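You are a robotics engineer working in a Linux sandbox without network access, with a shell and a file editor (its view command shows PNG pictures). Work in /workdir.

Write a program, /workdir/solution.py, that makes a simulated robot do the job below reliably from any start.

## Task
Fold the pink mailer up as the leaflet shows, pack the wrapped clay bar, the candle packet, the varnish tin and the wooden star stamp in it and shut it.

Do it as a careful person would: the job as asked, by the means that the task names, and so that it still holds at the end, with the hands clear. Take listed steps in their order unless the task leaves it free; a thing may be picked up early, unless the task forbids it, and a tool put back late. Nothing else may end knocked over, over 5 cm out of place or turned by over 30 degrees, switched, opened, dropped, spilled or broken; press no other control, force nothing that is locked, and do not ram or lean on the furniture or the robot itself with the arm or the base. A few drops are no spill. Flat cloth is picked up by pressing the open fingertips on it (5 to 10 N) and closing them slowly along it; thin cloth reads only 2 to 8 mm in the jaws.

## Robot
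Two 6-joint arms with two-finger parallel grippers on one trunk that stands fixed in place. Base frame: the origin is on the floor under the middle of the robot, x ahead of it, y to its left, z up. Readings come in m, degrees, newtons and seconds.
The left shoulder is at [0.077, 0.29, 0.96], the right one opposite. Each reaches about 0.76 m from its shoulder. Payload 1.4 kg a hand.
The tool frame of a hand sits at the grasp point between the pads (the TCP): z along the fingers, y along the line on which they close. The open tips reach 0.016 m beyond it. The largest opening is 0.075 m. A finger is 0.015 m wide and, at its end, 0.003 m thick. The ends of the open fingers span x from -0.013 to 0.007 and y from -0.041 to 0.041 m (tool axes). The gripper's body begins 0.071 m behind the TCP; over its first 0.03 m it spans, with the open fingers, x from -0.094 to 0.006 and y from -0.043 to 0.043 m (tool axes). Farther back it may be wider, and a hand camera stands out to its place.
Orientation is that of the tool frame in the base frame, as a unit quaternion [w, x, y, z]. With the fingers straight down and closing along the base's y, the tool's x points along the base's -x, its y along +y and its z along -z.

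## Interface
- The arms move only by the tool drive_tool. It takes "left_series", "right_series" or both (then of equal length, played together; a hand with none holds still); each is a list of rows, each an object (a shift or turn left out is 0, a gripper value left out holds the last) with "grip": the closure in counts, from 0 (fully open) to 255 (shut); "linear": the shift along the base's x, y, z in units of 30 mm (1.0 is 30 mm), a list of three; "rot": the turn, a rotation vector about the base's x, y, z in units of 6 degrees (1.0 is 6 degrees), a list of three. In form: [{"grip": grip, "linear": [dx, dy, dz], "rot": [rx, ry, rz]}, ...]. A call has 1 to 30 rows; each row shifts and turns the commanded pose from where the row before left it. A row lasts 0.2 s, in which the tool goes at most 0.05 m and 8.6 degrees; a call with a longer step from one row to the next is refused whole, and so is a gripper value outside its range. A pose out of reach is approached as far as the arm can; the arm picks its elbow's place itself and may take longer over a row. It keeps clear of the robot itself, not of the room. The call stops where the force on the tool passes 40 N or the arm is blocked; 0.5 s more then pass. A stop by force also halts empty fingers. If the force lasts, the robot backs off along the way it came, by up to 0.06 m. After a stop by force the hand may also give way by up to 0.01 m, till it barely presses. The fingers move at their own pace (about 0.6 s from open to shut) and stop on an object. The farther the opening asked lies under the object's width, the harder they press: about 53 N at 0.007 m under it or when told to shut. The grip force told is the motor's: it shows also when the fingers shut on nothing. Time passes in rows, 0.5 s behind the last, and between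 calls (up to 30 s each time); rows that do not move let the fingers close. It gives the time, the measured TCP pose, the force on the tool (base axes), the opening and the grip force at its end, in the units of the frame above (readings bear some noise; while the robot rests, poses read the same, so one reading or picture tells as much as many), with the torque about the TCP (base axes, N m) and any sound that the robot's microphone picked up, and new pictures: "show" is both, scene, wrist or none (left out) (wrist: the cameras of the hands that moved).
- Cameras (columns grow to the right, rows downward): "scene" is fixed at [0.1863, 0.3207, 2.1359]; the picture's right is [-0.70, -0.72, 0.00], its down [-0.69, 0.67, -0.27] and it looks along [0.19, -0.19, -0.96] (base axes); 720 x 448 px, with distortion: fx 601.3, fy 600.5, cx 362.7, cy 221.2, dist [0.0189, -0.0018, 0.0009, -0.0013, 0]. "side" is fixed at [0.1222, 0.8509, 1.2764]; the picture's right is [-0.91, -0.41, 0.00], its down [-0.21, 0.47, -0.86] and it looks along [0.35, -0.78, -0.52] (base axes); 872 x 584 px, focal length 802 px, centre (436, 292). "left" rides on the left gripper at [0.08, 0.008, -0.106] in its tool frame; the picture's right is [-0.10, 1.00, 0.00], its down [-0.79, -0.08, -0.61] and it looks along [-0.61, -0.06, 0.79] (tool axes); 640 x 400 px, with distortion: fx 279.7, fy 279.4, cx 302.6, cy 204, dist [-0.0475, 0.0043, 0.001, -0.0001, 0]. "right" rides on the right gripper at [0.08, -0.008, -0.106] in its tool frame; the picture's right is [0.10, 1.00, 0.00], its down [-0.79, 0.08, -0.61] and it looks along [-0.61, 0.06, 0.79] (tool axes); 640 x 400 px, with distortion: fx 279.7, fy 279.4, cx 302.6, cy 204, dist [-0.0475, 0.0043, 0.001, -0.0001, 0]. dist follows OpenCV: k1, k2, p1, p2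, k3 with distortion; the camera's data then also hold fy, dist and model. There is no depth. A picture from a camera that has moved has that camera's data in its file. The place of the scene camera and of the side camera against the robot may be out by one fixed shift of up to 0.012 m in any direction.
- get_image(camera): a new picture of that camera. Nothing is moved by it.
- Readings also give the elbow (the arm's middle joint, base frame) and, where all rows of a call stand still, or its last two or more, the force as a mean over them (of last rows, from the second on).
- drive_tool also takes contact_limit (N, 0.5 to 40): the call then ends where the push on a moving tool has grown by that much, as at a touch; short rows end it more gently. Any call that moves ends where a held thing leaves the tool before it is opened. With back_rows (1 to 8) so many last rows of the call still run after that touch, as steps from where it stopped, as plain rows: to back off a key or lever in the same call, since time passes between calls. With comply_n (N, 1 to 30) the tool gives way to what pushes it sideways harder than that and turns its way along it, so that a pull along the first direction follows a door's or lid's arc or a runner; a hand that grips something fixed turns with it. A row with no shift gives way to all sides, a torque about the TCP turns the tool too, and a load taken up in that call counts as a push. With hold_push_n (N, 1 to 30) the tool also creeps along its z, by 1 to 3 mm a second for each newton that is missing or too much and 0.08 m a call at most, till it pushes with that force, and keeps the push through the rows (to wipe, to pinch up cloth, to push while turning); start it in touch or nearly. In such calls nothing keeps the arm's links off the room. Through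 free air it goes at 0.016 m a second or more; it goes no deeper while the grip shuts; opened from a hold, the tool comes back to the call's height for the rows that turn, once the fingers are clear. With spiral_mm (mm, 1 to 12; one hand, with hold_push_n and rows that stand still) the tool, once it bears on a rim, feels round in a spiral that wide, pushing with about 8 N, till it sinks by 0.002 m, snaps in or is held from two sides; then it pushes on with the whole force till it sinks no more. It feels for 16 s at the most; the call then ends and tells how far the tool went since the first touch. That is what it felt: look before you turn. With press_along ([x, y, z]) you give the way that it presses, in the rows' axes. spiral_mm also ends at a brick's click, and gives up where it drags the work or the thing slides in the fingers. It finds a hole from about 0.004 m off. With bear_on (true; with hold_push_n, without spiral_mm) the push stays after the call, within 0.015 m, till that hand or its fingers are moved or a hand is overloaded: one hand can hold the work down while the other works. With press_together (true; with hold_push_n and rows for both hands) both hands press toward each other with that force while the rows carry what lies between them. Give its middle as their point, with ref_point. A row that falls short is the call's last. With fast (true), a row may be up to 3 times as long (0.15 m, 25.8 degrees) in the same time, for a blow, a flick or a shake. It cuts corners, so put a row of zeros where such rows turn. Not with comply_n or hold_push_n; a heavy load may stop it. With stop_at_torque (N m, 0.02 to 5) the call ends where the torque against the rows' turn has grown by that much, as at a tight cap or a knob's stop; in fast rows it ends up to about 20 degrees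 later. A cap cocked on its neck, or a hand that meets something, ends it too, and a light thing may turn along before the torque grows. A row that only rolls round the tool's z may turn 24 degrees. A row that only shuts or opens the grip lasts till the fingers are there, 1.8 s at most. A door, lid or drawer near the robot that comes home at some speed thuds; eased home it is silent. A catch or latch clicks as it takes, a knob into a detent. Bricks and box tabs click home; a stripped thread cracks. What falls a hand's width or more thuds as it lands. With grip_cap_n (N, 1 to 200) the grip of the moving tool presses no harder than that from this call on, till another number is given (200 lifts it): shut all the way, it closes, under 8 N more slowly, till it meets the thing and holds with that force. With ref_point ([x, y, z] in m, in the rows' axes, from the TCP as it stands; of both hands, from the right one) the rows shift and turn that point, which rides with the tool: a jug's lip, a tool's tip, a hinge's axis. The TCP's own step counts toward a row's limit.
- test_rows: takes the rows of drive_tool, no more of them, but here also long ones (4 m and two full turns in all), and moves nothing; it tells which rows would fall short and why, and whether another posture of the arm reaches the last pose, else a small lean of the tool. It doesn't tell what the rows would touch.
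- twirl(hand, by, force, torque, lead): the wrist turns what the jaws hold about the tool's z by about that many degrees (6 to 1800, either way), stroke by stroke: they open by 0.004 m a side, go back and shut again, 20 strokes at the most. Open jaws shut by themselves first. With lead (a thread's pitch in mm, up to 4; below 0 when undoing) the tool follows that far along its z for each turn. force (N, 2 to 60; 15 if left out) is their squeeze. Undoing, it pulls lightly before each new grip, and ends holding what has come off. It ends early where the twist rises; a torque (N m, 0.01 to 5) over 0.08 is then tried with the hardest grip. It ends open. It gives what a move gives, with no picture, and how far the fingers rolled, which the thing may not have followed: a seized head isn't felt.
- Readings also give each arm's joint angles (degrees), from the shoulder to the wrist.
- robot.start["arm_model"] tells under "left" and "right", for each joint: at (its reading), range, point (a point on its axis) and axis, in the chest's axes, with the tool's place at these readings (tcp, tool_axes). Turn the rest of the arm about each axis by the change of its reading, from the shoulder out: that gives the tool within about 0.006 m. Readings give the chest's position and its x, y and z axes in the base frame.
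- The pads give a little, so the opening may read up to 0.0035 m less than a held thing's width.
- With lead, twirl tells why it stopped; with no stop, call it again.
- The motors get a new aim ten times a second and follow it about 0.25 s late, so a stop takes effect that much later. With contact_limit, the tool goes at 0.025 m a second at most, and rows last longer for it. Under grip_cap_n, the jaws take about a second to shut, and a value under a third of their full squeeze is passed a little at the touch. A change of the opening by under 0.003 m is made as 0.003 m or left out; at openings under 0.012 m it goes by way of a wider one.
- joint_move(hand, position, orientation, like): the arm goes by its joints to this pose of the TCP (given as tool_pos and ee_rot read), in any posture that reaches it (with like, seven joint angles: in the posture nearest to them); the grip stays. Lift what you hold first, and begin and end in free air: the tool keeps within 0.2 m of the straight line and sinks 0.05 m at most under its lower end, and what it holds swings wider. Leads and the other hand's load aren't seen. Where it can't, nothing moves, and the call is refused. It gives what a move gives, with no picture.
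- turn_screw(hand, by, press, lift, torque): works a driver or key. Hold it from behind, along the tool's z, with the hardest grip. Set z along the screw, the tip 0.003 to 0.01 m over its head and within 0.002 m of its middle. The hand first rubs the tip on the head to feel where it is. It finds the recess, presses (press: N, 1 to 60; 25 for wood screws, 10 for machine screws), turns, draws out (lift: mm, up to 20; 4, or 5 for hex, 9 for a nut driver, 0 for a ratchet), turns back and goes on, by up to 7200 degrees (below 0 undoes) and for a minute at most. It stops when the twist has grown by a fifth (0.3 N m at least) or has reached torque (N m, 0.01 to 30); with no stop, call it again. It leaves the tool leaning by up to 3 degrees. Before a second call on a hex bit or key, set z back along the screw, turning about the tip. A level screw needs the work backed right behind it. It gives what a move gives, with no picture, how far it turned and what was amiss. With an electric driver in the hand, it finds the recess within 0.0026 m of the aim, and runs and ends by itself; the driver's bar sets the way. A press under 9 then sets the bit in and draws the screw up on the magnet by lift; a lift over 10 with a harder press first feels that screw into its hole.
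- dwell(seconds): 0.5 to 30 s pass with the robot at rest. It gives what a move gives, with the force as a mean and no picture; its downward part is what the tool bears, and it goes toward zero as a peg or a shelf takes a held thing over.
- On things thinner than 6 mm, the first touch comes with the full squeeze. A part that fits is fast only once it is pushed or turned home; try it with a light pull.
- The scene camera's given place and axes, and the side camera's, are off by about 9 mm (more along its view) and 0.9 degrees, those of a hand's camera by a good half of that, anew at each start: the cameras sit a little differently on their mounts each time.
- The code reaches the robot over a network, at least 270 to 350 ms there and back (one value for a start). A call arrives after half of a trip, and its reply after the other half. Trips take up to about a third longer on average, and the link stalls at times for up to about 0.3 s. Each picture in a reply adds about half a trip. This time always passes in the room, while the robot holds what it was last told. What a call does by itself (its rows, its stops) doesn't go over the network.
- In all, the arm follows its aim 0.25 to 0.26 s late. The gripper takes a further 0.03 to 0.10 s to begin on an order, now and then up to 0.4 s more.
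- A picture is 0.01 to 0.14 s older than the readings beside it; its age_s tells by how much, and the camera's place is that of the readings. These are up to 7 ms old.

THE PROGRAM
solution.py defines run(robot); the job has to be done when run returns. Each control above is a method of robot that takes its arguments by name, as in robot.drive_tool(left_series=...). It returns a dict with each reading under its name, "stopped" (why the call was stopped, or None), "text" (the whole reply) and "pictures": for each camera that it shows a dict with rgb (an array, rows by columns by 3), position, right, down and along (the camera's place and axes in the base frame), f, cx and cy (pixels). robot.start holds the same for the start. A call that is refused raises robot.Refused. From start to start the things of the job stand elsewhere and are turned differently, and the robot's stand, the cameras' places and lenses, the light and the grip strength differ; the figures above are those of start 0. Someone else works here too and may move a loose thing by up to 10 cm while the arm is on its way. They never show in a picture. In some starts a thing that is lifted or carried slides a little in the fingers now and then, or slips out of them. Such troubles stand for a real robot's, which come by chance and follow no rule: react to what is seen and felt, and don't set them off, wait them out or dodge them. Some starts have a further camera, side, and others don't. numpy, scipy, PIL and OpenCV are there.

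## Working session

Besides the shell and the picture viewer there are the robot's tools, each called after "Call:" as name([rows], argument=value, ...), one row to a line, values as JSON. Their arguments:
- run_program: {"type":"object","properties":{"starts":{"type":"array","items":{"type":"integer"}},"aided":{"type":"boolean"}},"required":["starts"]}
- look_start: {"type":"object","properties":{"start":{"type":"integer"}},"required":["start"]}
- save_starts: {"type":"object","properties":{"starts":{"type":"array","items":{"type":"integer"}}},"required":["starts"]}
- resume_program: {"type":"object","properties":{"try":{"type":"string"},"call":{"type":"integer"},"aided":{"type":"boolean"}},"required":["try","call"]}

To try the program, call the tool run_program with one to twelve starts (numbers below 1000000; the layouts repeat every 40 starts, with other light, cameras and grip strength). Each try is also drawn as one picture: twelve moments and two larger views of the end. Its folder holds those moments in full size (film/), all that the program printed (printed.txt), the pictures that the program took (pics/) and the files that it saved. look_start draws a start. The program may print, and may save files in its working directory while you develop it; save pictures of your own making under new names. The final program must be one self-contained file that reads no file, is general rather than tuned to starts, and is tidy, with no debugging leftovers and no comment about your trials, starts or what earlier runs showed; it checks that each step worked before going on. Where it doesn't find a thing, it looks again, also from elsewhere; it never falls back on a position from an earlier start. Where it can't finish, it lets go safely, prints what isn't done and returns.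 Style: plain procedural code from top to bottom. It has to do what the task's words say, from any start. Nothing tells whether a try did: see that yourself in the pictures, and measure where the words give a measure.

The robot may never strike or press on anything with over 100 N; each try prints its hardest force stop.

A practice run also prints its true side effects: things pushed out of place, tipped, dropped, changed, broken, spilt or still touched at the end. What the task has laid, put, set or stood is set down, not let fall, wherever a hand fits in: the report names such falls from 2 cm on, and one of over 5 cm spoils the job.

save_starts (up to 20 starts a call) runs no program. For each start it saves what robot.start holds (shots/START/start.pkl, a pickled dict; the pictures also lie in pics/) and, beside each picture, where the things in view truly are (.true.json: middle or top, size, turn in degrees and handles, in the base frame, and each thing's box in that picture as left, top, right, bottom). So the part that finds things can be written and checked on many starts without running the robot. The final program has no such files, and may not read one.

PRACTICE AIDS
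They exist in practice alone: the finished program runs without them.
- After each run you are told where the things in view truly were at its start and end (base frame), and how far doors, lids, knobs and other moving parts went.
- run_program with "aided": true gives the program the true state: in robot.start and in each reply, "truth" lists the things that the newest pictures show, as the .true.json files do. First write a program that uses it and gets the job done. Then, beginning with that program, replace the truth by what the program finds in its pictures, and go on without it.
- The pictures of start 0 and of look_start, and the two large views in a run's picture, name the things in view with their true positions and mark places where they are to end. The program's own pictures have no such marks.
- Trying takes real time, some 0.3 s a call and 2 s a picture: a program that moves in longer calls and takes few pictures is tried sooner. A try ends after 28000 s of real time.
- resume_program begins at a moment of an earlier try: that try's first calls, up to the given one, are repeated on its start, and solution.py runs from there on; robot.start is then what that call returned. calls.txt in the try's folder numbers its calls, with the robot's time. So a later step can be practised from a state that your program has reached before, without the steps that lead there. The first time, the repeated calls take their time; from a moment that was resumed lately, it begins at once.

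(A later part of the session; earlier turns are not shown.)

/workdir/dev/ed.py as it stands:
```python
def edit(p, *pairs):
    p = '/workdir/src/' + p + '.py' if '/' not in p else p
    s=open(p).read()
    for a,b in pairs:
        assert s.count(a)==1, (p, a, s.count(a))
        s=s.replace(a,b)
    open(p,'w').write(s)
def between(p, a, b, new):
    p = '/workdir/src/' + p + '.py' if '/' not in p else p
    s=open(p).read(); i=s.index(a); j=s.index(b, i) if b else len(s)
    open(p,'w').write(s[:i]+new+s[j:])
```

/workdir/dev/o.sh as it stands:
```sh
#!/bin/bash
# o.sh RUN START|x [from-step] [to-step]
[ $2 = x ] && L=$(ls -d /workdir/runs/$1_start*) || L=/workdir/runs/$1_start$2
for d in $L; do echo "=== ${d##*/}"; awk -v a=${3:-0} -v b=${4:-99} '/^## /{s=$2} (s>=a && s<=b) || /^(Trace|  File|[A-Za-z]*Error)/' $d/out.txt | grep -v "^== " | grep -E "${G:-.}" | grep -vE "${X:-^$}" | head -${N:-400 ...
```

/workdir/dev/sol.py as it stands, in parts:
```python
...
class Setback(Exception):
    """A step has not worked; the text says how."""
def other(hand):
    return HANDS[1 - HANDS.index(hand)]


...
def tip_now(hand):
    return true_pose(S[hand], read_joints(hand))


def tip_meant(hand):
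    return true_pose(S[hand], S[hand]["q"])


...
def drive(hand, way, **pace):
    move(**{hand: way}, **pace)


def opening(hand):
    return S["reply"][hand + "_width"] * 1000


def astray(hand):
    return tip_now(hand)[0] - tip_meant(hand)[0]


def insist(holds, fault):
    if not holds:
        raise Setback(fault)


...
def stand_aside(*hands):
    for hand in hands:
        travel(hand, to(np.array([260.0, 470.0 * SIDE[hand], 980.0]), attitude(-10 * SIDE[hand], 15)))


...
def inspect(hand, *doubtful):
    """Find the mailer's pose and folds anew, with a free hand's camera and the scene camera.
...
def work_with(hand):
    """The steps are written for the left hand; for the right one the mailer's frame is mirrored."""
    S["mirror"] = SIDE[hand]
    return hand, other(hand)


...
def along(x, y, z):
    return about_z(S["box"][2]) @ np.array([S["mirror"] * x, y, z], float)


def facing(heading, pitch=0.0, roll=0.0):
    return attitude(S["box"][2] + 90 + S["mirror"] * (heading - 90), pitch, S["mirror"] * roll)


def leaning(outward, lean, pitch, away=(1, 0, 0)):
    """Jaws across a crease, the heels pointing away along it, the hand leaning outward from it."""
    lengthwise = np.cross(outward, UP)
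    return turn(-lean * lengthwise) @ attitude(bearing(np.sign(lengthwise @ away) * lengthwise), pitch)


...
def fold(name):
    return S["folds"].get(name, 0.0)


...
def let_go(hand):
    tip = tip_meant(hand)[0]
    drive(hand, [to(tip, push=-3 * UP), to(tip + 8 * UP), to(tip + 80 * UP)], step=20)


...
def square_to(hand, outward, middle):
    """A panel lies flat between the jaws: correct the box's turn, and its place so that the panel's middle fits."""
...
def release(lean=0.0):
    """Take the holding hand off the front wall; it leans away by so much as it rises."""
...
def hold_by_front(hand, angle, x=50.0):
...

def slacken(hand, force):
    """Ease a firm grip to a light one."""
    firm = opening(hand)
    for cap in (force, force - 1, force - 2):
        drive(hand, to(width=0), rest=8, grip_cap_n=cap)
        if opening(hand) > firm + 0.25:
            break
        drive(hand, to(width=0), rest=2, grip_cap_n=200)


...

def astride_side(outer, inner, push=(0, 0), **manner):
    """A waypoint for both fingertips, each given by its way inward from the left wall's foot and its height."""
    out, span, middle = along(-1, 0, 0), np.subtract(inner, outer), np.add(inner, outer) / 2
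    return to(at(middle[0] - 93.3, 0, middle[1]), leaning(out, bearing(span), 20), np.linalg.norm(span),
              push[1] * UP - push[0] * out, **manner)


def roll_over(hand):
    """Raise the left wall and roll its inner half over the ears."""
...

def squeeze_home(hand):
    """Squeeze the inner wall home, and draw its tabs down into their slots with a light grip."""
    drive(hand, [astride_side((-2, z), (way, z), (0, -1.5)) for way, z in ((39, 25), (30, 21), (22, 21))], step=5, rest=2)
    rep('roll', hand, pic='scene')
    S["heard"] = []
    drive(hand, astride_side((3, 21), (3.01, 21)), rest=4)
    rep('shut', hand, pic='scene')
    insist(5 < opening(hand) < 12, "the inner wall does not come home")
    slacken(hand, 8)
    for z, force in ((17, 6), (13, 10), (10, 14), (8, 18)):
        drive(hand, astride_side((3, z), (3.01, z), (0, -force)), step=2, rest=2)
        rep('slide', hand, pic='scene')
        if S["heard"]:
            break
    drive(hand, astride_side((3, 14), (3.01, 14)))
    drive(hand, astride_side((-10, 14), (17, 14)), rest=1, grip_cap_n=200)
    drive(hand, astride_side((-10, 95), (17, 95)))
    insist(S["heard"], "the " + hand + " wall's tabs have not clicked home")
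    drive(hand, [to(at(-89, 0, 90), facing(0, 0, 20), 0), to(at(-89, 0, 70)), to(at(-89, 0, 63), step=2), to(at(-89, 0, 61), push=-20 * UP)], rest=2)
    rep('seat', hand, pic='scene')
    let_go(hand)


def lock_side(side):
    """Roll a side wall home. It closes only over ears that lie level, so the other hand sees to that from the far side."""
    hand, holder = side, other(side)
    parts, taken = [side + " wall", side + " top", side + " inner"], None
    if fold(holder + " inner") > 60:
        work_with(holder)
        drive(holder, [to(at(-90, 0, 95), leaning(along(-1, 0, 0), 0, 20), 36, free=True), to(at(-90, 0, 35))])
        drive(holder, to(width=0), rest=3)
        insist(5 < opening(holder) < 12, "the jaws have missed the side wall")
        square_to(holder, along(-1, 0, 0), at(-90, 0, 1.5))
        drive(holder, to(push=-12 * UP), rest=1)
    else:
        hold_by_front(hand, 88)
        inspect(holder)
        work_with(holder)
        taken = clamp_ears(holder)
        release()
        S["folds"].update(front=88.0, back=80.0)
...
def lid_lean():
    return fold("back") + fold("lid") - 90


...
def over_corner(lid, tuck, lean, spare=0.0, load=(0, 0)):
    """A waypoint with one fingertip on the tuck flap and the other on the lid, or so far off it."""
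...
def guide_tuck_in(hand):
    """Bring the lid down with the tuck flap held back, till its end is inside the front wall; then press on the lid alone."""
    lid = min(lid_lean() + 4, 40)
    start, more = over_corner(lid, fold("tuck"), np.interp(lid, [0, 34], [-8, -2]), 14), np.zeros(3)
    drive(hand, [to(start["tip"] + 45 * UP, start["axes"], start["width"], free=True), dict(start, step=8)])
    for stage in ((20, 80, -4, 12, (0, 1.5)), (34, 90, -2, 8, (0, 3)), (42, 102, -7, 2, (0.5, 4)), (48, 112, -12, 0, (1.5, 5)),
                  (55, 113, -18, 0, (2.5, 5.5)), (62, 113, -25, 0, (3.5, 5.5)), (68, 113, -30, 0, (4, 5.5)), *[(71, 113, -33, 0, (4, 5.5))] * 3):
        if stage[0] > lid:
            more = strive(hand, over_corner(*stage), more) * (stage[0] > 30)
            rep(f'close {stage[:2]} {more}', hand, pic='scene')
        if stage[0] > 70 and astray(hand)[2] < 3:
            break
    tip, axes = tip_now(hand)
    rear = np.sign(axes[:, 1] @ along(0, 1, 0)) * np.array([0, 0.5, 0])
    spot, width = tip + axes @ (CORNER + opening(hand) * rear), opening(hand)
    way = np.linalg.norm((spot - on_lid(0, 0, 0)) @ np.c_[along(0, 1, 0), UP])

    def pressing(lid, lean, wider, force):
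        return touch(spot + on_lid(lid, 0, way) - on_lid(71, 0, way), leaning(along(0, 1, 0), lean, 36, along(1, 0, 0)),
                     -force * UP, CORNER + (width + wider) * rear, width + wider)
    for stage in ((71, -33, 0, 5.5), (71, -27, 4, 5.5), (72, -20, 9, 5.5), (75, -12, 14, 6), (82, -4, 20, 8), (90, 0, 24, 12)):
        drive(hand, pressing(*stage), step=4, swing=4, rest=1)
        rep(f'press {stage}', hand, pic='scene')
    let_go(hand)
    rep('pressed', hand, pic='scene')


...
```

```bash
cd /workdir && sed -n 9,48p dev/hooks.py | cut -c1-220; G='light|firm|over|roll|shut|slide|seat|Setback|##' dev/o.sh 083 x 9 9 | cut -c1-170 | head -130
```

```text
ABBR={v: SHORT[k] for k, v in FOLD.items()}
TRUE_NAME={'clay bar':'wrapped clay bar','candle packet':'candle packet','varnish tin':'varnish tin','star stamp':'wooden star stamp'}
D = dict(n=0, T={}, seen=[], step=0, k=0)
OPT = dict(lean=False, stop=99, pics=True, tries=None, cams='scene', only='')
_call = call
def call(name, **arguments):
    try: reply = _call(name, **arguments)
    except Setback: print('   ! refused', name); raise
    D['n'] += 1
    if reply.get('pictures') and reply.get('truth'):
        D['seen'] = [t['name'] for t in reply['truth']]
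        for t in reply['truth']: D['T'][t['name']] = dict(t, n=D['n'])
    ex = [l for l in reply['text'].split('\n') if l and not l.startswith(('left_','right_','clock','chest','left joints','right joints', 'stops so far'))]
    if name != 'get_image' and ex: print('   !', D['n'], name, ' '.join(ex)[:260])
    return reply
def slim(view):
    return {k: view[k] for k in ('name', 'lens', 'focus', 'centre', 'pose', 'q') if k in view}
def packed_view(view):
    return dict(slim(view), png=cv2.imencode('.png', view['rgb'].astype(np.uint8)[:, :, ::-1], [cv2.IMWRITE_PNG_COMPRESSION, 1])[1], hid=cv2.imencode('.png', view['hidden'])[1])
def state():
    keep = {k: v for k, v in S.items() if k not in ('robot', 'reply')}
    keep['sightings'] = [(slim(v), m, b) for v, m, b in S['sightings']]
    keep['fingertips'] = {h: (slim(v), p) for h, (v, p) in S['fingertips'].items()}
    return keep
def checkpoint(name):
    call('dwell', seconds=0.5)
    pickle.dump((state(), D), open(f'ck_{name}_{S["reply"]["clock"]:.1f}.pkl', 'wb'))
    print(f'== {name} call {D["n"]} clock {S["reply"]["clock"]:.0f} cpu {time.process_time():.0f}')
def restore(robot):
    start = os.getcwd().split('_')[-1]
    f = sorted(glob.glob(f'/workdir/runs/*_{start}/ck_*_{robot.start["clock"]:.1f}.pkl'))[-1]
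    keep, d = pickle.load(open(f, 'rb'))
    S.clear(); S.update(keep); D.update(d); S.update(robot=robot, reply=robot.start)
    print('restored', f)
def gauged(t):
    p = np.array([t['centre'][0]*1000, t['centre'][1]*1000, t['yaw']])
    if 'gauge' not in D: return p
    b0, t0 = D['gauge']; da = wrap(b0[2] - t0[2])
    return np.r_[b0[:2] + about_z(da)[:2, :2] @ (p[:2] - t0[:2]), wrap(p[2] + da)]
def tbox():
=== 083_start10
## 9 lock_side left
[229] light |r [90 17 27] e[0 0 -1] F[0 -1 2] w2.5 | dM[2 -1 0] F=89 LFE=90 LBE=79 LO=40 RFE=88 RBE=88 RO=36
[237] firm -0.3 12.0 |r [90 7 10] e[0 -5 -8] F[1 0 -14] w2.2 | dM[2 -1 0] F=90 LFE=90 LBE=79 LO=40 RFE=89 RBE=89 RO=36
[250] over |l [-69 2 38] e[2 2 0] F[-1 0 -3] w46.6 | dM[-1 0 0] LFE=90 LBE=90 LO=90 LT=91 LI=32 RFE=90 RBE=90 RO=36
[259] firm 4.7 14.0 |r [92 5 8] e[0 0 -1] F[0 -1 -13] w2.2 | dM[-1 0 0] LFE=90 LBE=90 LO=90 LT=98 LI=27 RFE=89 RBE=89 RO=36
[261] roll |l [-82 3 25] e[1 3 4] F[0 0 -2] w24.1 | dM[-1 0 0] LFE=90 LBE=90 LO=90 LT=98 LI=60 RFE=90 RBE=89 RO=36
[263] shut |l [-88 4 27] e[2 4 6] F[0 1 -2] w8.5 | dM[-1 -1 1] LFE=90 LBE=90 LO=90 LT=70 LI=110 RFE=90 RBE=90 RO=36
[266] slide |l [-88 2 24] e[2 3 7] F[1 2 -15] w9.2 | dM[-1 -1 1] LFE=90 LBE=90 LO=90 LT=74 LI=106 RFE=90 RBE=90 RO=36
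[268] slide |l [-89 2 19] e[2 2 6] F[1 2 -18] w9.6 | dM[-1 -1 1] LFE=90 LBE=90 LO=90 LT=80 LI=100 RFE=90 RBE=90 RO=36
[273] seat |l [-91 -4 56] e[-2 -4 -5] F[0 0 -18] w0.0 | dM[-1 -1 1] LFE=90 LBE=90 LO=90 LT=89 LI=91 RFE=90 RBE=90 RO=36
=== 083_start11
## 9 lock_side right
[264] light |l [-92 14 24] e[-2 -3 -3] F[0 -1 2] w2.7 | dM[-1 0 0] F=88 LFE=87 LBE=87 LO=33 RFE=93 RBE=79 RO=41
[271] firm -3.6 10.0 |l [-92 3 6] e[0 -6 -9] F[-2 -3 -9] w2.3 | dM[0 0 -1] F=88 LFE=86 LBE=86 LO=33 RFE=93 RBE=79 RO=41
[284] over |r [70 0 39] e[-2 0 1] F[1 0 -4] w46.8 | dM[1 -1 0] LFE=87 LBE=87 LO=33 RFE=93 RBE=90 RO=90 RT=94 RI=29
[293] firm 3.9 14.0 |l [-91 3 4] e[1 -2 -2] F[-1 -2 -11] w2.3 | dM[1 -1 0] LFE=87 LBE=87 LO=30 RFE=93 RBE=90 RO=90 RT=98 RI=26
[295] roll |r [83 2 27] e[0 2 6] F[-1 1 -4] w22.6 | dM[1 -1 0] LFE=87 LBE=87 LO=30 RFE=93 RBE=90 RO=90 RT=98 RI=61
[297] shut |r [88 2 29] e[-2 3 8] F[0 1 -2] w8.6 | dM[2 -1 0] LFE=87 LBE=87 LO=30 RFE=90 RBE=90 RO=90 RT=69 RI=111
[300] slide |r [88 1 26] e[-2 1 9] F[-1 2 -15] w9.4 | dM[1 -1 0] LFE=87 LBE=87 LO=31 RFE=90 RBE=90 RO=90 RT=80 RI=100
[305] seat |r [91 -4 58] e[2 -4 -3] F[0 1 -20] w0.0 | dM[1 -1 0] LFE=87 LBE=87 LO=31 RFE=90 RBE=90 RO=90 RT=91 RI=90
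=== 083_start14
## 9 lock_side left
[234] light |r [88 17 27] e[-2 0 -1] F[0 0 1] w2.8 | dM[3 0 0] F=89 LFE=93 LBE=78 LO=39 RFE=88 RBE=88 RO=35
[238] firm -1.6 4.0 |r [89 7 12] e[0 -5 -6] F[0 1 -14] w2.2 | dM[3 0 0] F=89 LFE=93 LBE=78 LO=39 RFE=90 RBE=90 RO=35
[251] over |l [-68 0 37] e[4 1 0] F[-1 -1 -1] w46.8 | dM[-2 1 -1] LFE=93 LBE=90 LO=90 LT=77 LI=48 RFE=92 RBE=92 RO=35
[260] firm 2.7 14.0 |r [92 3 6] e[0 -2 -3] F[0 0 -14] w2.2 | dM[-1 2 -1] LFE=93 LBE=90 LO=90 LT=82 LI=44 RFE=91 RBE=90 RO=35
[262] roll |l [-81 3 26] e[2 3 5] F[0 1 -4] w22.6 | dM[-2 2 0] LFE=92 LBE=90 LO=90 LT=98 LI=62 RFE=91 RBE=91 RO=35
[264] shut |l [-87 3 27] e[3 3 6] F[0 1 -2] w8.7 | dM[-2 1 0] LFE=90 LBE=90 LO=90 LT=71 LI=109 RFE=91 RBE=91 RO=35
[267] slide |l [-88 2 23] e[2 2 6] F[1 2 -12] w9.3 | dM[-2 1 0] LFE=90 LBE=90 LO=90 LT=80 LI=100 RFE=91 RBE=91 RO=35
[272] seat |l [-90 -4 57] e[-1 -4 -4] F[0 0 -18] w0.0 | dM[-2 1 0] LFE=90 LBE=90 LO=90 LT=89 LI=91 RFE=91 RBE=91 RO=35
=== 083_start15
## 9 lock_side right
[212] light |l [-89 16 26] e[1 -1 -1] F[0 0 1] w2.7 | dM[-1 0 1] F=88 LFE=88 LBE=88 LO=34 RFE=88 RBE=79 RO=40
[216] firm 0.6 4.0 |l [-89 5 12] e[1 -5 -6] F[-1 0 -13] w2.1 | dM[0 0 1] F=89 LFE=89 LBE=89 LO=34 RFE=88 RBE=79 RO=40
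[229] over |r [71 2 40] e[-1 3 2] F[0 -1 -3] w46.6 | dM[1 0 0] LFE=90 LBE=90 LO=34 RFE=92 RBE=96 RO=90 RT=61 RI=63
[238] firm 2.8 14.0 |l [-91 3 5] e[-1 -1 -3] F[0 -1 -14] w2.2 | dM[1 0 -1] LFE=89 LBE=89 LO=34 RFE=92 RBE=89 RO=89 RT=64 RI=63
[240] roll |r [83 3 24] e[0 3 3] F[0 0 -1] w24.0 | dM[1 0 -1] LFE=89 LBE=89 LO=34 RFE=92 RBE=90 RO=90 RT=66 RI=94
[242] shut |r [91 3 23] e[0 3 2] F[0 0 0] w8.5 | dM[1 0 -1] LFE=89 LBE=89 LO=34 RFE=90 RBE=90 RO=90 RT=64 RI=115
[250] slide |r [91 2 22] e[1 2 5] F[-1 1 -13] w8.5 | dM[1 0 -1] LFE=90 LBE=89 LO=34 RFE=90 RBE=90 RO=90 RT=64 RI=116
[252] slide |r [91 2 22] e[1 2 9] F[-1 2 -19] w8.5 | dM[1 0 -1] LFE=90 LBE=90 LO=34 RFE=90 RBE=90 RO=90 RT=64 RI=116
[254] slide |r [92 2 22] e[2 2 12] F[-1 2 -25] w8.5 | dM[1 0 -1] LFE=90 LBE=90 LO=34 RFE=90 RBE=90 RO=90 RT=64 RI=116
[256] slide |r [93 -1 19] e[3 -1 11] F[-1 2 -29] w8.5 | dM[1 0 -1] LFE=90 LBE=90 LO=34 RFE=90 RBE=90 RO=90 RT=64 RI=116
Setback: the right wall's tabs have not clicked home
[279] light |l [-91 16 26] e[-1 -1 -2] F[-1 -3 4] w2.7 | dM[1 0 0] F=88 LFE=86 LBE=87 LO=32 RFE=89 RO=39 RT=35 RI=70
[283] firm 0.6 4.0 |l [-89 5 11] e[3 -5 -6] F[-1 0 -14] w2.1 | dM[1 0 0] F=88 LFE=88 LBE=88 LO=32 RFE=89 RO=39 RT=35 RI=70
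[296] over |r [73 -4 32] e[1 -4 -6] F[0 0 -1] w45.9 | dM[1 2 2] LFE=91 LBE=91 LO=32 RFE=89 RBE=89 RO=87 RT=46 RI=90
[305] firm 2.9 14.0 |l [-90 5 4] e[0 -2 -3] F[-1 -1 -13] w2.2 | dM[1 1 2] LFE=90 LBE=90 LO=32 RFE=89 RBE=89 RO=87 RT=46 RI=91
[307] roll |r [84 -1 20] e[0 -1 -1] F[0 0 -1] w22.4 | dM[2 1 1] LFE=90 LBE=90 LO=32 RFE=90 RBE=89 RO=89 RT=49 RI=115
[309] shut |r [90 0 19] e[-1 0 -2] F[0 0 1] w8.2 | dM[2 1 1] LFE=91 LBE=90 LO=32 RFE=90 RBE=90 RO=90 RT=56 RI=123
[312] slide |r [90 -1 18] e[0 -1 1] F[0 1 -12] w9.0 | dM[2 1 1] LFE=91 LBE=90 LO=32 RFE=90 RBE=90 RO=90 RT=60 RI=119
[314] slide |r [90 -1 18] e[0 -1 5] F[-1 2 -17] w9.0 | dM[2 1 1] LFE=91 LBE=90 LO=32 RFE=90 RBE=90 RO=90 RT=61 RI=119
[316] slide |r [90 -2 4] e[0 -1 -6] F[0 0 -16] w9.4 | dM[2 1 1] LFE=91 LBE=90 LO=32 RFE=90 RBE=90 RO=90 RT=61 RI=118
[318] slide |r [91 -2 4] e[0 -2 -4] F[0 0 -21] w9.4 | dM[2 1 1] LFE=91 LBE=90 LO=32 RFE=90 RBE=90 RO=90 RT=61 RI=118
Setback: the right wall's tabs have not clicked home
[341] light |l [-91 16 25] e[-1 -1 -3] F[-1 -4 5] w2.9 | dM[0 0 0] F=88 LFE=87 LBE=88 LO=32 RFE=89 RO=41 RT=36 RI=72
[345] firm -1.1 4.0 |l [-91 5 9] e[0 -5 -7] F[-1 -3 -9] w1.9 | dM[0 0 0] F=88 LFE=88 LBE=88 LO=32 RFE=89 RO=41 RT=36 RI=72
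[358] over |r [74 -4 33] e[2 -4 -5] F[0 0 -2] w45.8 | dM[1 1 1] LFE=90 LBE=90 LO=32 RFE=89 RBE=89 RO=86 RT=44 RI=92
[367] firm 3.3 14.0 |l [-90 6 4] e[-1 -2 -3] F[-1 -2 -12] w2.2 | dM[1 1 1] LFE=90 LBE=89 LO=32 RFE=89 RBE=89 RO=86 RT=44 RI=92
[369] roll |r [84 0 19] e[0 0 -2] F[0 0 0] w22.4 | dM[2 1 1] LFE=90 LBE=90 LO=32 RFE=90 RBE=89 RO=90 RT=47 RI=117
[371] shut |r [90 0 18] e[0 0 -3] F[0 0 2] w8.2 | dM[2 1 1] LFE=90 LBE=90 LO=32 RFE=90 RBE=90 RO=90 RT=56 RI=123
[374] slide |r [90 -1 17] e[0 -1 0] F[0 1 -11] w9.0 | dM[2 1 1] LFE=90 LBE=90 LO=32 RFE=90 RBE=90 RO=90 RT=60 RI=119
[376] slide |r [91 -1 17] e[0 -1 4] F[-1 1 -17] w9.0 | dM[2 1 1] LFE=90 LBE=90 LO=32 RFE=90 RBE=90 RO=90 RT=61 RI=119
[378] slide |r [91 -1 4] e[0 -1 -6] F[0 0 -16] w9.4 | dM[2 1 1] LFE=90 LBE=90 LO=32 RFE=90 RBE=90 RO=90 RT=61 RI=118
[380] slide |r [91 -2 4] e[1 -2 -4] F[0 0 -21] w9.3 | dM[2 1 1] LFE=90 LBE=90 LO=32 RFE=90 RBE=90 RO=90 RT=61 RI=118
Setback: the right wall's tabs have not clicked home
[403] light |l [-91 16 25] e[0 -1 -3] F[-1 -3 4] w2.7 | dM[0 0 0] F=89 LFE=88 LBE=88 LO=32 RFE=89 RO=40 RT=36 RI=73
[407] firm 0.9 4.0 |l [-90 6 11] e[0 -5 -5] F[-1 -2 -11] w1.9 | dM[0 0 0] F=89 LFE=88 LBE=89 LO=32 RFE=89 RO=40 RT=36 RI=73
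[420] over |r [72 -4 33] e[0 -4 -4] F[1 0 -2] w46.9 | dM[3 2 2] LFE=91 LBE=90 LO=32 RFE=89 RBE=89 RO=87 RT=42 RI=92
[429] firm 3.6 14.0 |l [-89 4 5] e[1 -2 -3] F[-1 0 -14] w2.2 | dM[3 2 2] LFE=90 LBE=90 LO=32 RFE=89 RBE=89 RO=86 RT=43 RI=92
[431] roll |r [82 -1 21] e[-1 -1 0] F[0 1 -1] w24.3 | dM[3 1 1] LFE=90 LBE=90 LO=32 RFE=90 RBE=89 RO=89 RT=44 RI=117
[433] shut |r [89 0 21] e[-2 0 0] F[0 0 1] w8.2 | dM[3 1 1] LFE=90 LBE=90 LO=32 RFE=90 RBE=90 RO=90 RT=56 RI=123
[436] slide |r [89 -1 19] e[-1 -1 2] F[0 1 -12] w9.0 | dM[3 1 1] LFE=90 LBE=90 LO=32 RFE=90 RBE=90 RO=90 RT=60 RI=119
[438] slide |r [90 0 17] e[-1 0 4] F[0 1 -16] w9.0 | dM[3 1 1] LFE=90 LBE=90 LO=32 RFE=90 RBE=90 RO=90 RT=61 RI=119
[440] slide |r [90 -1 4] e[-1 -1 -6] F[0 0 -16] w9.4 | dM[3 1 1] LFE=91 LBE=90 LO=32 RFE=90 RBE=90 RO=90 RT=61 RI=119
[442] slide |r [90 -1 3] e[0 -1 -5] F[0 0 -21] w9.4 | dM[3 1 1] LFE=91 LBE=90 LO=32 RFE=90 RBE=90 RO=90 RT=61 RI=119
Setback: the right wall's tabs have not clicked home
Not done: roll and lock the right wall; roll and lock the left wall; pack the clay bar; pack the candle packet; pack the varnish tin; pack the star stamp; see that all fo
=== 083_start2
## 9 lock_side right
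[221] light |l [-91 14 24] e[-1 -2 -3] F[0 -1 1] w2.2 | dM[0 -1 0] F=88 LFE=87 LBE=87 LO=32 RFE=92 RBE=80 RO=39
[229] firm 4.6 14.0 |l [-92 9 14] e[-1 0 -1] F[0 0 -16] w2.2 | dM[0 -1 0] F=88 LFE=90 LBE=90 LO=32 RFE=92 RBE=80 RO=39
[242] over |r [69 1 38] e[-3 1 0] F[1 -1 -2] w46.5 | dM[2 0 1] LFE=92 LBE=92 LO=32 RFE=92 RBE=96 RO=90 RT=65 RI=61
[256] firm 9.0 14.0 |l [-91 8 10] e[0 4 4] F[0 1 -18] w2.5 | dM[2 -1 1] LFE=93 LBE=93 LO=32 RFE=92 RBE=91 RO=89 RT=66 RI=62
[258] roll |r [82 2 22] e[-2 2 1] F[1 0 -1] w23.2 | dM[2 -1 1] LFE=93 LBE=93 LO=32 RFE=92 RBE=92 RO=90 RT=65 RI=97
[260] shut |r [88 2 22] e[-2 2 1] F[1 -1 2] w8.4 | dM[2 -1 1] LFE=93 LBE=93 LO=32 RFE=90 RBE=90 RO=90 RT=66 RI=114
[263] slide |r [88 1 20] e[-2 1 3] F[0 1 -12] w9.0 | dM[2 -1 1] LFE=93 LBE=93 LO=32 RFE=90 RBE=90 RO=90 RT=65 RI=115
[265] slide |r [89 1 16] e[-1 1 3] F[0 1 -16] w9.3 | dM[2 -1 1] LFE=93 LBE=93 LO=32 RFE=90 RBE=90 RO=90 RT=65 RI=115
[267] slide |r [89 0 3] e[-1 0 -7] F[0 0 -16] w9.3 | dM[2 -1 1] LFE=93 LBE=93 LO=32 RFE=90 RBE=90 RO=90 RT=64 RI=116
[269] slide |r [90 -1 2] e[0 -1 -6] F[0 0 -20] w9.3 | dM[2 -1 1] LFE=93 LBE=93 LO=32 RFE=90 RBE=90 RO=90 RT=64 RI=116
Setback: the right wall's tabs have not clicked home
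[292] light |l [-90 16 25] e[0 -1 -2] F[0 -1 2] w2.8 | dM[0 0 0] F=89 LFE=88 LBE=88 LO=31 RFE=90 RO=39 RT=36 RI=70
[296] firm 0.8 4.0 |l [-91 7 12] e[-1 -4 -4] F[0 0 -14] w1.9 | dM[0 0 0] F=89 LFE=90 LBE=90 LO=31 RFE=90 RO=39 RT=36 RI=70
[309] over |r [73 -4 32] e[1 -4 -6] F[1 -1 -1] w46.8 | dM[2 0 0] LFE=90 LBE=90 LO=31 RFE=90 RBE=89 RO=87 RT=41 RI=95
[318] firm 5.7 14.0 |l [-94 7 8] e[-2 1 1] F[0 -2 -12] w2.2 | dM[2 0 0] LFE=90 LBE=90 LO=31 RFE=90 RBE=89 RO=85 RT=43 RI=94
[320] roll |r [82 0 21] e[-2 0 0] F[0 1 -2] w24.2 | dM[2 0 0] LFE=90 LBE=90 LO=31 RFE=90 RBE=89 RO=89 RT=46 RI=116
[322] shut |r [89 0 20] e[-2 0 -1] F[0 0 1] w8.1 | dM[2 0 0] LFE=90 LBE=90 LO=31 RFE=90 RBE=90 RO=90 RT=56 RI=123
[325] slide |r [89 -1 18] e[-1 -1 1] F[0 2 -13] w9.0 | dM[2 0 0] LFE=90 LBE=90 LO=31 RFE=90 RBE=90 RO=90 RT=60 RI=119
[327] slide |r [89 0 16] e[-1 0 3] F[-1 2 -18] w9.0 | dM[2 0 0] LFE=90 LBE=90 LO=31 RFE=90 RBE=90 RO=90 RT=61 RI=119
[329] slide |r [89 -2 3] e[-1 -2 -7] F[0 0 -16] w9.3 | dM[2 0 0] LFE=90 LBE=90 LO=31 RFE=90 RBE=90 RO=90 RT=61 RI=118
[331] slide |r [90 -2 2] e[-1 -2 -6] F[0 0 -21] w9.3 | dM[2 0 0] LFE=90 LBE=90 LO=31 RFE=90 RBE=90 RO=90 RT=61 RI=118
Setback: the right wall's tabs have not clicked home
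[354] light |l [-91 14 26] e[0 -3 -2] F[0 0 1] w2.5 | dM[0 0 0] F=89 LFE=88 LBE=88 LO=31 RFE=89 RO=39 RT=36 RI=73
[361] firm -0.4 10.0 |l [-92 5 10] e[-2 -4 -7] F[-1 -2 -11] w2.2 | dM[0 0 0] F=89 LFE=88 LBE=88 LO=31 RFE=89 RBE=78 RO=39 RI=73
[374] over |r [74 -2 32] e[2 -2 -6] F[0 -1 -1] w46.5 | dM[2 0 1] LFE=89 LBE=89 LO=31 RFE=89 RBE=89 RO=85 RT=44 RI=94
[383] firm 4.9 14.0 |l [-94 5 7] e[-1 0 0] F[0 -2 -12] w2.2 | dM[2 0 1] LFE=89 LBE=89 LO=31 RFE=89 RBE=89 RO=85 RT=44 RI=94
[385] roll |r [83 0 18] e[0 0 -3] F[0 0 0] w22.3 | dM[2 -1 1] LFE=89 LBE=89 LO=31 RFE=90 RBE=89 RO=89 RT=54 RI=108
[387] shut |r [89 0 18] e[-2 0 -3] F[0 0 2] w8.1 | dM[2 -1 0] LFE=89 LBE=89 LO=31 RFE=90 RBE=90 RO=90 RT=58 RI=121
[390] slide |r [89 0 16] e[-1 0 -1] F[0 1 -12] w9.0 | dM[2 -1 0] LFE=89 LBE=89 LO=31 RFE=90 RBE=90 RO=90 RT=60 RI=119
[392] slide |r [89 -1 14] e[-1 -1 1] F[-1 1 -17] w9.0 | dM[2 -1 0] LFE=89 LBE=89 LO=31 RFE=90 RBE=90 RO=90 RT=61 RI=118
[394] slide |r [90 -2 3] e[-1 -1 -7] F[0 0 -16] w9.3 | dM[2 -1 0] LFE=89 LBE=89 LO=31 RFE=90 RBE=90 RO=90 RT=64 RI=115
[396] slide |r [90 -2 2] e[0 -2 -6] F[0 0 -21] w9.3 | dM[2 -1 0] LFE=89 LBE=89 LO=31 RFE=90 RBE=90 RO=90 RT=64 RI=115
Setback: the right wall's tabs have not clicked home
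[419] light |l [-91 16 26] e[-1 -1 -2] F[0 -1 2] w2.5 | dM[0 0 0] F=89 LFE=88 LBE=88 LO=31 RFE=89 RO=40 RT=36 RI=72
[426] firm 0.0 10.0 |l [-92 6 10] e[-1 -5 -6] F[0 -1 -13] w2.2 | dM[0 0 0] F=89 LFE=89 LBE=88 LO=31 RFE=89 RBE=77 RO=40 RI=72
[439] over |r [70 -2 42] e[-2 -2 4] F[0 1 -6] w47.1 | dM[3 0 0] LFE=90 LBE=90 LO=31 RFE=89 RBE=101 RO=88 RT=27 RI=97
[448] firm 5.4 14.0 |l [-94 5 8] e[-1 0 0] F[0 -1 -12] w2.2 | dM[3 0 0] LFE=89 LBE=89 LO=31 RFE=89 RBE=89 RO=84 RT=41 RI=94
[450] roll |r [82 -1 18] e[-1 -1 -3] F[0 0 1] w25.1 | dM[2 -1 0] LFE=89 LBE=89 LO=31 RFE=90 RBE=89 RO=89 RT=54 RI=109
[452] shut |r [89 0 18] e[-2 0 -3] F[0 0 2] w8.1 | dM[2 -1 0] LFE=90 LBE=89 LO=31 RFE=90 RBE=90 RO=90 RT=58 RI=121
[455] slide |r [89 -1 16] e[-1 -1 -1] F[0 1 -12] w9.0 | dM[2 -1 0] LFE=90 LBE=89 LO=31 RFE=90 RBE=90 RO=90 RT=60 RI=119
[457] slide |r [89 -1 15] e[-1 -1 2] F[-1 2 -17] w9.0 | dM[2 -1 0] LFE=90 LBE=89 LO=31 RFE=90 RBE=90 RO=90 RT=61 RI=118
[459] slide |r [90 -2 3] e[-1 -2 -7] F[0 0 -17] w9.3 | dM[2 -1 0] LFE=90 LBE=90 LO=31 RFE=90 RBE=90 RO=90 RT=64 RI=116
[461] slide |r [90 -3 2] e[0 -3 -6] F[0 1 -22] w9.3 | dM[2 -1 0] LFE=90 LBE=90 LO=31 RFE=90 RBE=90 RO=90 RT=64 RI=116
Setback: the right wall's tabs have not clicked home
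Not done: roll and lock the right wall; roll and lock the left wall; pack the clay bar; pack the candle packet; pack the varnish tin; pack the star stamp; see that all fo
=== 083_start24
=== 083_start3
=== 083_start32
=== 083_start4
## 9 lock_side right
```

```bash
cd /workdir && cp -r src src_ctx10 && python3 - <<'EOF'
import sys; sys.path.insert(0,'dev')
from ed import *
edit('a_core', ('''def astray(hand):''', '''def squeeze(hand):
    return S["reply"][hand + "_grasp_force"]


def astray(hand):'''))
between('d_fold', 'def slacken(', 'def astride_side(', '''def slacken(hand):
    """Ease a firm grip to a light one, in which the card can slide."""
    firm = opening(hand)
    for width, cap in ((0, 8), (firm + 0.1, 200), (firm + 0.5, 200)):
        drive(hand, to(width=width), rest=8, grip_cap_n=cap)
        rep(f'slack {width:.1f} {cap} g{squeeze(hand)}', hand)
        if squeeze(hand) < 18:
            return width
    raise Setback("the " + hand + " grip does not ease")


def clamp_ears(hand):
    """Take both ears of a side in one light pinch and draw them down to the floor.

    The back ear goes along, and with it the back wall comes upright; the pads slide on the front ear."""
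    axes = leaning(along(-1, 0, 0), 0, 46)
    drive(hand, [to(at(-90, 16, 155), axes, 36, free=True), to(at(-90, 16, 40), step=20)], rest=1)
    for width, cap in ((1.5, 200), (0, 11), (1.2, 200)):
        drive(hand, to(at(-90, 16, 32), width=20), step=5, rest=2, grip_cap_n=200)
        drive(hand, to(at(-90, 16, 25.5) - astray(hand) * [0.5, 0.5, 1]), step=3, rest=2)
        drive(hand, to(width=width), rest=12 if cap < 200 else 4, grip_cap_n=cap)
        rep(f'light g{squeeze(hand)}', hand, pic='scene')
        insist(1.5 < opening(hand) < 7, "the jaws have missed the ears")
        if not 5 < squeeze(hand) < 18:
            continue
        for push in (5, 8, 12, 16, 20):
            drive(hand, to(at(-90, 7, 4), push=-push * UP, step=3), rest=1)
            if tip_now(hand)[0][2] < TABLE + 10.5 - 0.17 * push:
                drive(hand, to(width=0, push=-push * UP), rest=3, grip_cap_n=200)
                drive(hand, to(push=-14 * UP), rest=1)
                rep(f'firm {push} g{squeeze(hand)}', hand, pic='scene')
                if squeeze(hand) > 22:
                    return
                break
    raise Setback("the ears do not come level")


''')
between('d_fold', 'def squeeze_home(', None, '''def squeeze_home(hand):
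    """Squeeze the inner wall home, and draw its tabs down into their slots with a light grip; tells whether they clicked."""
    drive(hand, [astride_side((-2, z), (way, z), (0, -1.5)) for way, z in ((39, 25), (30, 21), (22, 21))], step=5, rest=2)
    rep('roll', hand, pic='scene')
    S["heard"] = []
    drive(hand, astride_side((3, 21), (3.01, 21)), rest=4)
    rep('shut', hand, pic='scene')
    insist(5 < opening(hand) < 12, "the inner wall does not come home")
    width = slacken(hand)
    for z, force in ((17, 6), (13, 10), (10, 14), (8, 18)):
        drive(hand, dict(astride_side((3, z), (3.01, z), (0, -force)), width=width), step=2, rest=2)
        rep('slide', hand, pic='scene')
        if S["heard"]:
            break
    drive(hand, dict(astride_side((3, 14), (3.01, 14)), width=width))
    drive(hand, astride_side((-10, 14), (17, 14)), rest=1, grip_cap_n=200)
    drive(hand, astride_side((-10, 95), (17, 95)))
    return bool(S["heard"])


def seat_side(hand, free):
    drive(hand, [to(at(-89, 0, 90), facing(0, 0, 28), 0, free=free), to(at(-89, 0, 70)), to(at(-89, 0, 63), step=2),
                 to(at(-89, 0, 61), push=-20 * UP)], rest=2)
    rep('seat', hand, pic='scene')
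    let_go(hand)


def lock_side(side):
    """Roll a side wall home. It closes only over ears that lie level, so the other hand sees to that from the far side."""
    hand, holder = side, other(side)
    parts, locked = [side + " wall", side + " top", side + " inner"], dict(back=88.0, front=88.0)
    locked.update(dict.fromkeys(parts, 90.0))
    if fold(parts[0]) > 75 and fold(parts[2]) > 60:
        work_with(hand)
        return seat_side(hand, True)
    if fold(holder + " inner") > 60:
        work_with(holder)
        drive(holder, [to(at(-90, 0, 95), leaning(along(-1, 0, 0), 0, 20), 36, free=True), to(at(-90, 0, 35))])
        drive(holder, to(width=0), rest=3)
        insist(5 < opening(holder) < 12, "the jaws have missed the side wall")
        square_to(holder, along(-1, 0, 0), at(-90, 0, 1.5))
        drive(holder, to(push=-12 * UP), rest=1)
    else:
        hold_by_front(hand, 88)
        inspect(holder)
        work_with(holder)
        clamp_ears(holder)
        release()
        S["folds"].update(front=88.0, back=86.0)
    inspect(hand)
    work_with(hand)
    S["folds"].update({part: fold(part) for part in parts})
    roll_over(hand)
    clicked = squeeze_home(hand)
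    S["folds"].update(locked)
    if not clicked:
        inspect(hand, *parts)
        insist(fold(parts[0]) > 75, "the " + side + " wall's tabs have not gone home")
    seat_side(hand, not clicked)
    stand_aside(hand)
    tip = tip_meant(holder)[0]
    drive(holder, to(tip), rest=1)
    drive(holder, to(width=30), rest=2)
    drive(holder, to(tip + 145 * UP))
    stand_aside(holder)
    inspect(hand, *parts)
    insist(min(map(fold, parts)) > 60, "the " + side + " wall has sprung open")
''')
edit('e_lid', ('''    lid = min(lid_lean() + 4, 40)
    start, more = over_corner(lid, fold("tuck"), np.interp(lid, [0, 34], [-8, -2]), 14), np.zeros(3)''',
'''    lid, tuck = min(lid_lean() + 4, 40), fold("tuck")
    start, more = over_corner(lid, tuck, np.interp(lid, [0, 20, 34], [32, 10, -2]), 22), np.zeros(3)'''),
('''    for stage in ((20, 80, -4, 12, (0, 1.5)), (34, 90, -2, 8, (0, 3)), (42, 102, -7, 2, (0.5, 4)), (48, 112, -12, 0, (1.5, 5)),
                  (55, 113, -18, 0, (2.5, 5.5)), (62, 113, -25, 0, (3.5, 5.5)), (68, 113, -30, 0, (4, 5.5)), *[(71, 113, -33, 0, (4, 5.5))] * 3):''',
'''    for stage in ((12, tuck + 6, 22, 10, (0, 1)), (22, 78, 10, 8, (0, 1.5)), (34, 90, 0, 8, (0, 3)), (42, 102, -7, 2, (0.5, 4)),
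                  (48, 112, -12, 0, (1.5, 5)), (55, 113, -18, 0, (2.5, 5.5)), (62, 113, -25, 0, (3.5, 5.5)), (68, 113, -30, 0, (4, 5.5)),
                  *[(71, 113, -33, 0, (4, 5.5))] * 3):'''),
('''to(start["tip"] + 45 * UP, start["axes"]''', '''to(start["tip"] - 45 * start["axes"][:, 2], start["axes"]'''))
EOF
G='inspect|##|ear|raised|nudge|Setback|pinch' dev/o.sh 083 7 7 8 | cut -c1-220;  G='inspect|##|ear|raised|nudge|Setback|pinch' dev/o.sh 083 11 7 8 | cut -c1-220
```

```text
=== 083_start7
## 7 fold_ears right
[166] pinch front wall |r [51 -59 26] e[1 0 1] F[0 0 -1] w2.3 | 
[177] pinch front wall |l [-52 -61 21] e[-2 -2 -5] F[0 1 -2] w2.1 | 
[183] inspect v14 err[0.6 -3 -0.2] || [421.9 2.7 -89.9] F=81 B=65 LBE=-3
[187] ear |r [55 -50 31] e[-3 -8 1] F[-2 -2 -4] w0.0 | dM[3 0 -1] F=81 B=65 RFE=172 RBE=-3
[193] ear |r [59 61 35] e[1 6 2] F[-4 5 -6] w0.0 | dM[3 0 0] F=81 B=47 RFE=93 RBE=145
[201] raised |r [92 -1 94] e[-1 -1 2] F[-3 1 -1] w0.0 |l [-56 -58 18] e[-5 -1 -7] F[1 0 -15] w2.1 | dM[6 -4 -1] F=80 RFE=93 RBE=86 RO=84 RT=6 RI=6
[204] inspect v15 err[0.4 -1.5 -0.5] RO-42 || [426.9 4.6 -88.9] F=80 B=53 LBE=-3 RFE=93 RBE=86 RO=84 SUBST
## 8 fold_ears left
[211] pinch front wall |r [48 -58 28] e[-2 1 3] F[0 0 0] w0.0 | 
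Setback: the jaws have missed the front wall
 at fold_ears:1659>hold_at_station:1601>hold_by_front:1569>pinch:1324
[221] inspect v16 err[29.8 -13.8 -1.2] B-41 RO+43 || [445.9 4.3 -86.9] F=72 B=56 RFE=93 RO=41 SUBST
[224] pinch front wall |r [48 -55 25] e[-2 4 0] F[3 -3 6] w2.1 | 
[230] inspect v17 err[-1 1.2 -0 ] RBE+7 || [423.6 -15.3 -90.9] F=81 B=59 RFE=91 RBE=77 RO=40
[234] ear |l [-57 -49 29] e[1 -7 -1] F[2 -2 -3] w0.0 | dM[-1 0 0] F=81 LFE=172 RFE=91 RBE=77 RO=41
[240] ear |l [-58 62 36] e[0 7 3] F[5 6 -9] w0.0 | dM[-1 0 0] F=81 B=46 LFE=93 LBE=149 RFE=91 RO=41
[245] nudge |l [-81 65 27] e[-5 0 -3] F[3 -3 -1] w0.0 | dM[-2 2 -1] F=81 B=92 LFE=93 LBE=80 RFE=91 RBE=88 RO=41
[252] raised |l [-91 -3 94] e[2 -2 2] F[3 2 -1] w0.0 |r [45 -62 15] e[8 -6 -10] F[-2 1 -16] w2.1 | dM[0 -1 -1] F=81 LFE=93 LBE=91 LO=90 LT=6 LI=5 RFE=91 RBE=77 RO=41
[255] inspect v18 err[-0.5 1.2 -0.2] RBE+8 LO-45 || [423.6 -14.3 -89.9] F=81 B=68 LFE=93 LBE=91 LO=90 RFE=91 RBE=77 RO=41 SUBST
=== 083_start11
## 7 fold_ears right
[154] pinch front wall |r [48 -58 25] e[-1 1 0] F[1 0 -3] w2.3 | 
[165] pinch front wall |l [-51 -61 22] e[-1 -2 -3] F[3 1 -5] w2.0 | 
[171] inspect v12 err[-0.6 -1.5 -0.2] || [416.3 5 -89.6] F=82 B=65 LFE=-5 RFE=-5
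[175] ear |r [55 -49 31] e[-3 -7 1] F[-1 -2 -2] w0.0 | dM[2 0 0] F=82 B=65 LFE=-5 RFE=172
[181] ear |r [57 62 38] e[-1 6 5] F[-3 5 -6] w0.0 | dM[1 0 0] F=83 B=46 LFE=-5 RFE=93 RBE=149
[189] raised |r [91 -4 93] e[-2 -4 1] F[-3 1 -1] w0.0 |l [-52 -53 16] e[-5 -3 -9] F[0 0 -13] w2.0 | dM[0 -10 0] F=81 LFE=-6 RFE=93 RBE=89 RO=89 RT=6 RI=5
[192] inspect v13 err[-0.4 -0.3 -0.4] RBE-21 RO-44 || [425.4 3 -89.6] F=81 B=52 LFE=-6 RFE=93 RBE=89 RO=89 SUBST
## 8 fold_ears left
[199] pinch front wall |r [49 -58 27] e[-1 1 1] F[1 -1 2] w0.0 | 
Setback: the jaws have missed the front wall
 at fold_ears:1659>hold_at_station:1601>hold_by_front:1569>pinch:1324
[209] inspect v14 err[26.7 1.9 -0 ] RFE-69 RO-6 || [443.4 3.2 -88.6] F=77 B=56 LFE=-6 RFE=93 RO=43 SUBST
[212] pinch front wall |r [49 -58 26] e[-1 1 1] F[2 -1 3] w0.0 | 
Setback: the jaws have missed the front wall
 at fold_ears:1659>hold_at_station:1601>hold_by_front:1569>pinch:1324
[222] inspect v15 err[0.7 0.7 -0.4] || [468.3 8.3 -75.6] F=77 B=56 LID=-28 LFE=-6 RFE=93
[225] pinch front wall |r [49 -57 28] e[-1 2 3] F[1 -2 2] w2.3 | 
[231] inspect v16 err[0.9 -0.9 -0.5] RBE+6 || [424.4 -4 -89.6] F=80 B=58 LFE=-5 RFE=93 RBE=79 RO=43
[235] ear |l [-56 -50 30] e[2 -8 0] F[2 -2 -4] w0.0 | dM[1 0 0] F=80 LFE=172 RFE=93 RBE=79 RO=43
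[241] ear |l [-59 63 35] e[-1 7 2] F[6 8 -10] w0.0 | dM[1 0 0] F=80 B=46 LFE=92 LBE=150 RFE=93 RO=43
[246] nudge |l [-81 65 30] e[-5 0 0] F[4 -2 -2] w0.0 | dM[0 1 1] t1 F=81 B=92 LFE=92 LBE=80 RFE=93 RBE=88 RO=41
[253] raised |l [-92 -4 95] e[1 -4 4] F[3 2 -1] w0.0 |r [49 -62 20] e[3 -2 -4] F[-1 1 -15] w2.3 | dM[1 -1 0] F=80 LFE=92 LBE=89 LO=88 LT=6 LI=6 RFE=93 RBE=79 RO=41
[256] inspect v17 err[-2.2 0.7 -0.5] RBE+8 LO-44 || [426.4 -4 -89.6] F=80 B=68 LFE=92 LBE=89 LO=88 RFE=93 RBE=79 RO=41 SUBST
```

```bash
cd /workdir && dev/o.sh 083 11 8 8 | head -22 | cut -c1-260; grep "^== " runs/083_start11/out.txt; ls runs/083_start11/pics | sed -n 1,200p | tr '\n' ' ' | cut -c1-2500; sed -n 192,200p runs/083_start11/calls.txt | cut -c1-200
```

```text
=== 083_start11
## 8 fold_ears left
[199] pinch front wall |r [49 -58 27] e[-1 1 1] F[1 -1 2] w0.0 | 
Setback: the jaws have missed the front wall
 at fold_ears:1659>hold_at_station:1601>hold_by_front:1569>pinch:1324
[200] setback |l [-46 -52 132] e[1 7 7] F[-1 -1 2] w38.2 |r [49 -58 27] e[-1 1 1] F[1 -1 2] w0.0 | dM[0 -18 -1] t36 F=77 B=56 LFE=-6 RFE=93 RBE=79 RO=43
[209] inspect v14 err[26.7 1.9 -0 ] RFE-69 RO-6 || [443.4 3.2 -88.6] F=77 B=56 LFE=-6 RFE=93 RO=43 SUBST
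[212] pinch front wall |r [49 -58 26] e[-1 1 1] F[2 -1 3] w0.0 | 
Setback: the jaws have missed the front wall
 at fold_ears:1659>hold_at_station:1601>hold_by_front:1569>pinch:1324
[213] setback |l [-112 -56 165] e[3 2 -3] F[0 0 0] w74.9 |r [49 -58 26] e[-1 1 1] F[2 -1 3] w0.0 | dM[5 -25 -13] F=77 B=56 LFE=-6 RFE=93 RBE=79 RO=43
[222] inspect v15 err[0.7 0.7 -0.4] || [468.3 8.3 -75.6] F=77 B=56 LID=-28 LFE=-6 RFE=93
[225] pinch front wall |r [49 -57 28] e[-1 2 3] F[1 -2 2] w2.3 | 
[231] inspect v16 err[0.9 -0.9 -0.5] RBE+6 || [424.4 -4 -89.6] F=80 B=58 LFE=-5 RFE=93 RBE=79 RO=43
[235] ear |l [-56 -50 30] e[2 -8 0] F[2 -2 -4] w0.0 | dM[1 0 0] F=80 LFE=172 RFE=93 RBE=79 RO=43
[241] ear |l [-59 63 35] e[-1 7 2] F[6 8 -10] w0.0 | dM[1 0 0] F=80 B=46 LFE=92 LBE=150 RFE=93 RO=43
[246] nudge |l [-81 65 30] e[-5 0 0] F[4 -2 -2] w0.0 | dM[0 1 1] t1 F=81 B=92 LFE=92 LBE=80 RFE=93 RBE=88 RO=41
[253] raised |l [-92 -4 95] e[1 -4 4] F[3 2 -1] w0.0 |r [49 -62 20] e[3 -2 -4] F[-1 1 -15] w2.3 | dM[1 -1 0] F=80 LFE=92 LBE=89 LO=88 LT=6 LI=6 RFE=93 RBE=79 RO=41
[256] inspect v17 err[-2.2 0.7 -0.5] RBE+8 LO-44 || [426.4 -4 -89.6] F=80 B=68 LFE=92 LBE=89 LO=88 RFE=93 RBE=79 RO=41 SUBST
== 01 call 26 clock 72 cpu 10
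== 02 call 47 clock 112 cpu 11
== 03 call 60 clock 138 cpu 12
== 04 call 73 clock 164 cpu 13
== 05 call 75 clock 166 cpu 13
== 06 call 119 clock 306 cpu 37
== 07 call 151 clock 388 cpu 39
== 08 call 193 clock 482 cpu 42
== 09 call 257 clock 617 cpu 48
== 10 call 314 clock 727 cpu 51
== 11 call 349 clock 803 cpu 53
== 12 call 366 clock 839 cpu 55
== 13 call 384 clock 879 cpu 56
== 14 call 402 clock 920 cpu 57
== 15 call 420 clock 960 cpu 58
== 16 call 427 clock 969 cpu 59
== 17 call 489 clock 1087 cpu 62
000_left.json 000_left.png 000_right.json 000_right.png 000_scene.json 000_scene.png 000_side.json 000_side.png 006_scene.json 006_scene.png 007_scene.json 007_scene.png 008_left.json 008_left.png 010_left.json 010_left.png 011_left.json 011_left.png 013_left.json 013_left.png 014_left.json 014_left.png 016_left.json 016_left.png 017_left.json 017_left.png 019_scene.json 019_scene.png 022_right.json 022_right.png 023_right.json 023_right.png 025_right.json 025_right.png 026_right.json 026_right.png 028_right.json 028_right.png 029_right.json 029_right.png 031_right.json 031_right.png 032_scene.json 032_scene.png 034_scene.json 034_scene.png 036_scene.json 036_scene.png 037_left.json 037_left.png 051_left.json 051_left.png 052_scene.json 052_scene.png 058_left.json 058_left.png 059_scene.json 059_scene.png 060_scene.json 060_scene.png 062_scene.json 062_scene.png 063_left.json 063_left.png 076_left.json 076_left.png 078_scene.json 078_scene.png 079_right.json 079_right.png 091_right.json 091_right.png 094_scene.json 094_scene.png 098_right.json 098_right.png 100_scene.json 100_scene.png 106_right.json 106_right.png 107_scene.json 107_scene.png 113_right.json 113_right.png 114_scene.json 114_scene.png 118_right.json 118_right.png 120_scene.json 120_scene.png 123_scene.json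 123_scene.png 124_left.json 124_left.png 125_left.json 125_left.png 126_left.json 126_left.png 128_left.json 128_left.png 129_left.json 129_left.png 130_left.json 130_left.png 131_left.json 131_left.png 133_scene.json 133_scene.png 135_right.json 135_right.png 136_right.json 136_right.png 137_right.json 137_right.png 139_right.json 139_right.png 140_right.json 140_right.png 141_right.json 141_right.png 142_right.json 142_right.png 144_scene.json 144_scene.png 146_scene.json 146_scene.png 154_scene.json 154_scene.png 160_scene.json 160_scene.png 165_scene.json 165_scene.png 170_scene.json 170_scene.png 173_scene.json 173_scene.png 178_right.json 178_right.png 179_scene.json 179_scene.png 201_right.json 201_right.png 202_scene.json 202_scene.png 206_scene.json 206_scene.png 212_scene.json 212_scene.png 220_scene.json 220_scene.png 222_right.json 222_right.png 223_scene.json 223_scene.png 231_scene.json 231_scene.png 239_left.json 239_left.png 240_scene.json 240_scene.png 244_scene.json 244_scene.png 252_left.json 252_left.png 253_scene.json 253_scene.png 261_left.json 261_left.png 262_scene.json 262_scene.png 266_scene.json 266_scene.png 272_scene.json 272_scene.png 277_scene.json 277_scene.
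192 479.6 s get_image
193 481.8 s dwell
194 483.4 s drive_tool
195 484.9 s drive_tool
196 486.6 s drive_tool
197 490.5 s drive_tool
198 492.2 s drive_tool
199 494.0 s drive_tool
200 494.3 s get_image
```

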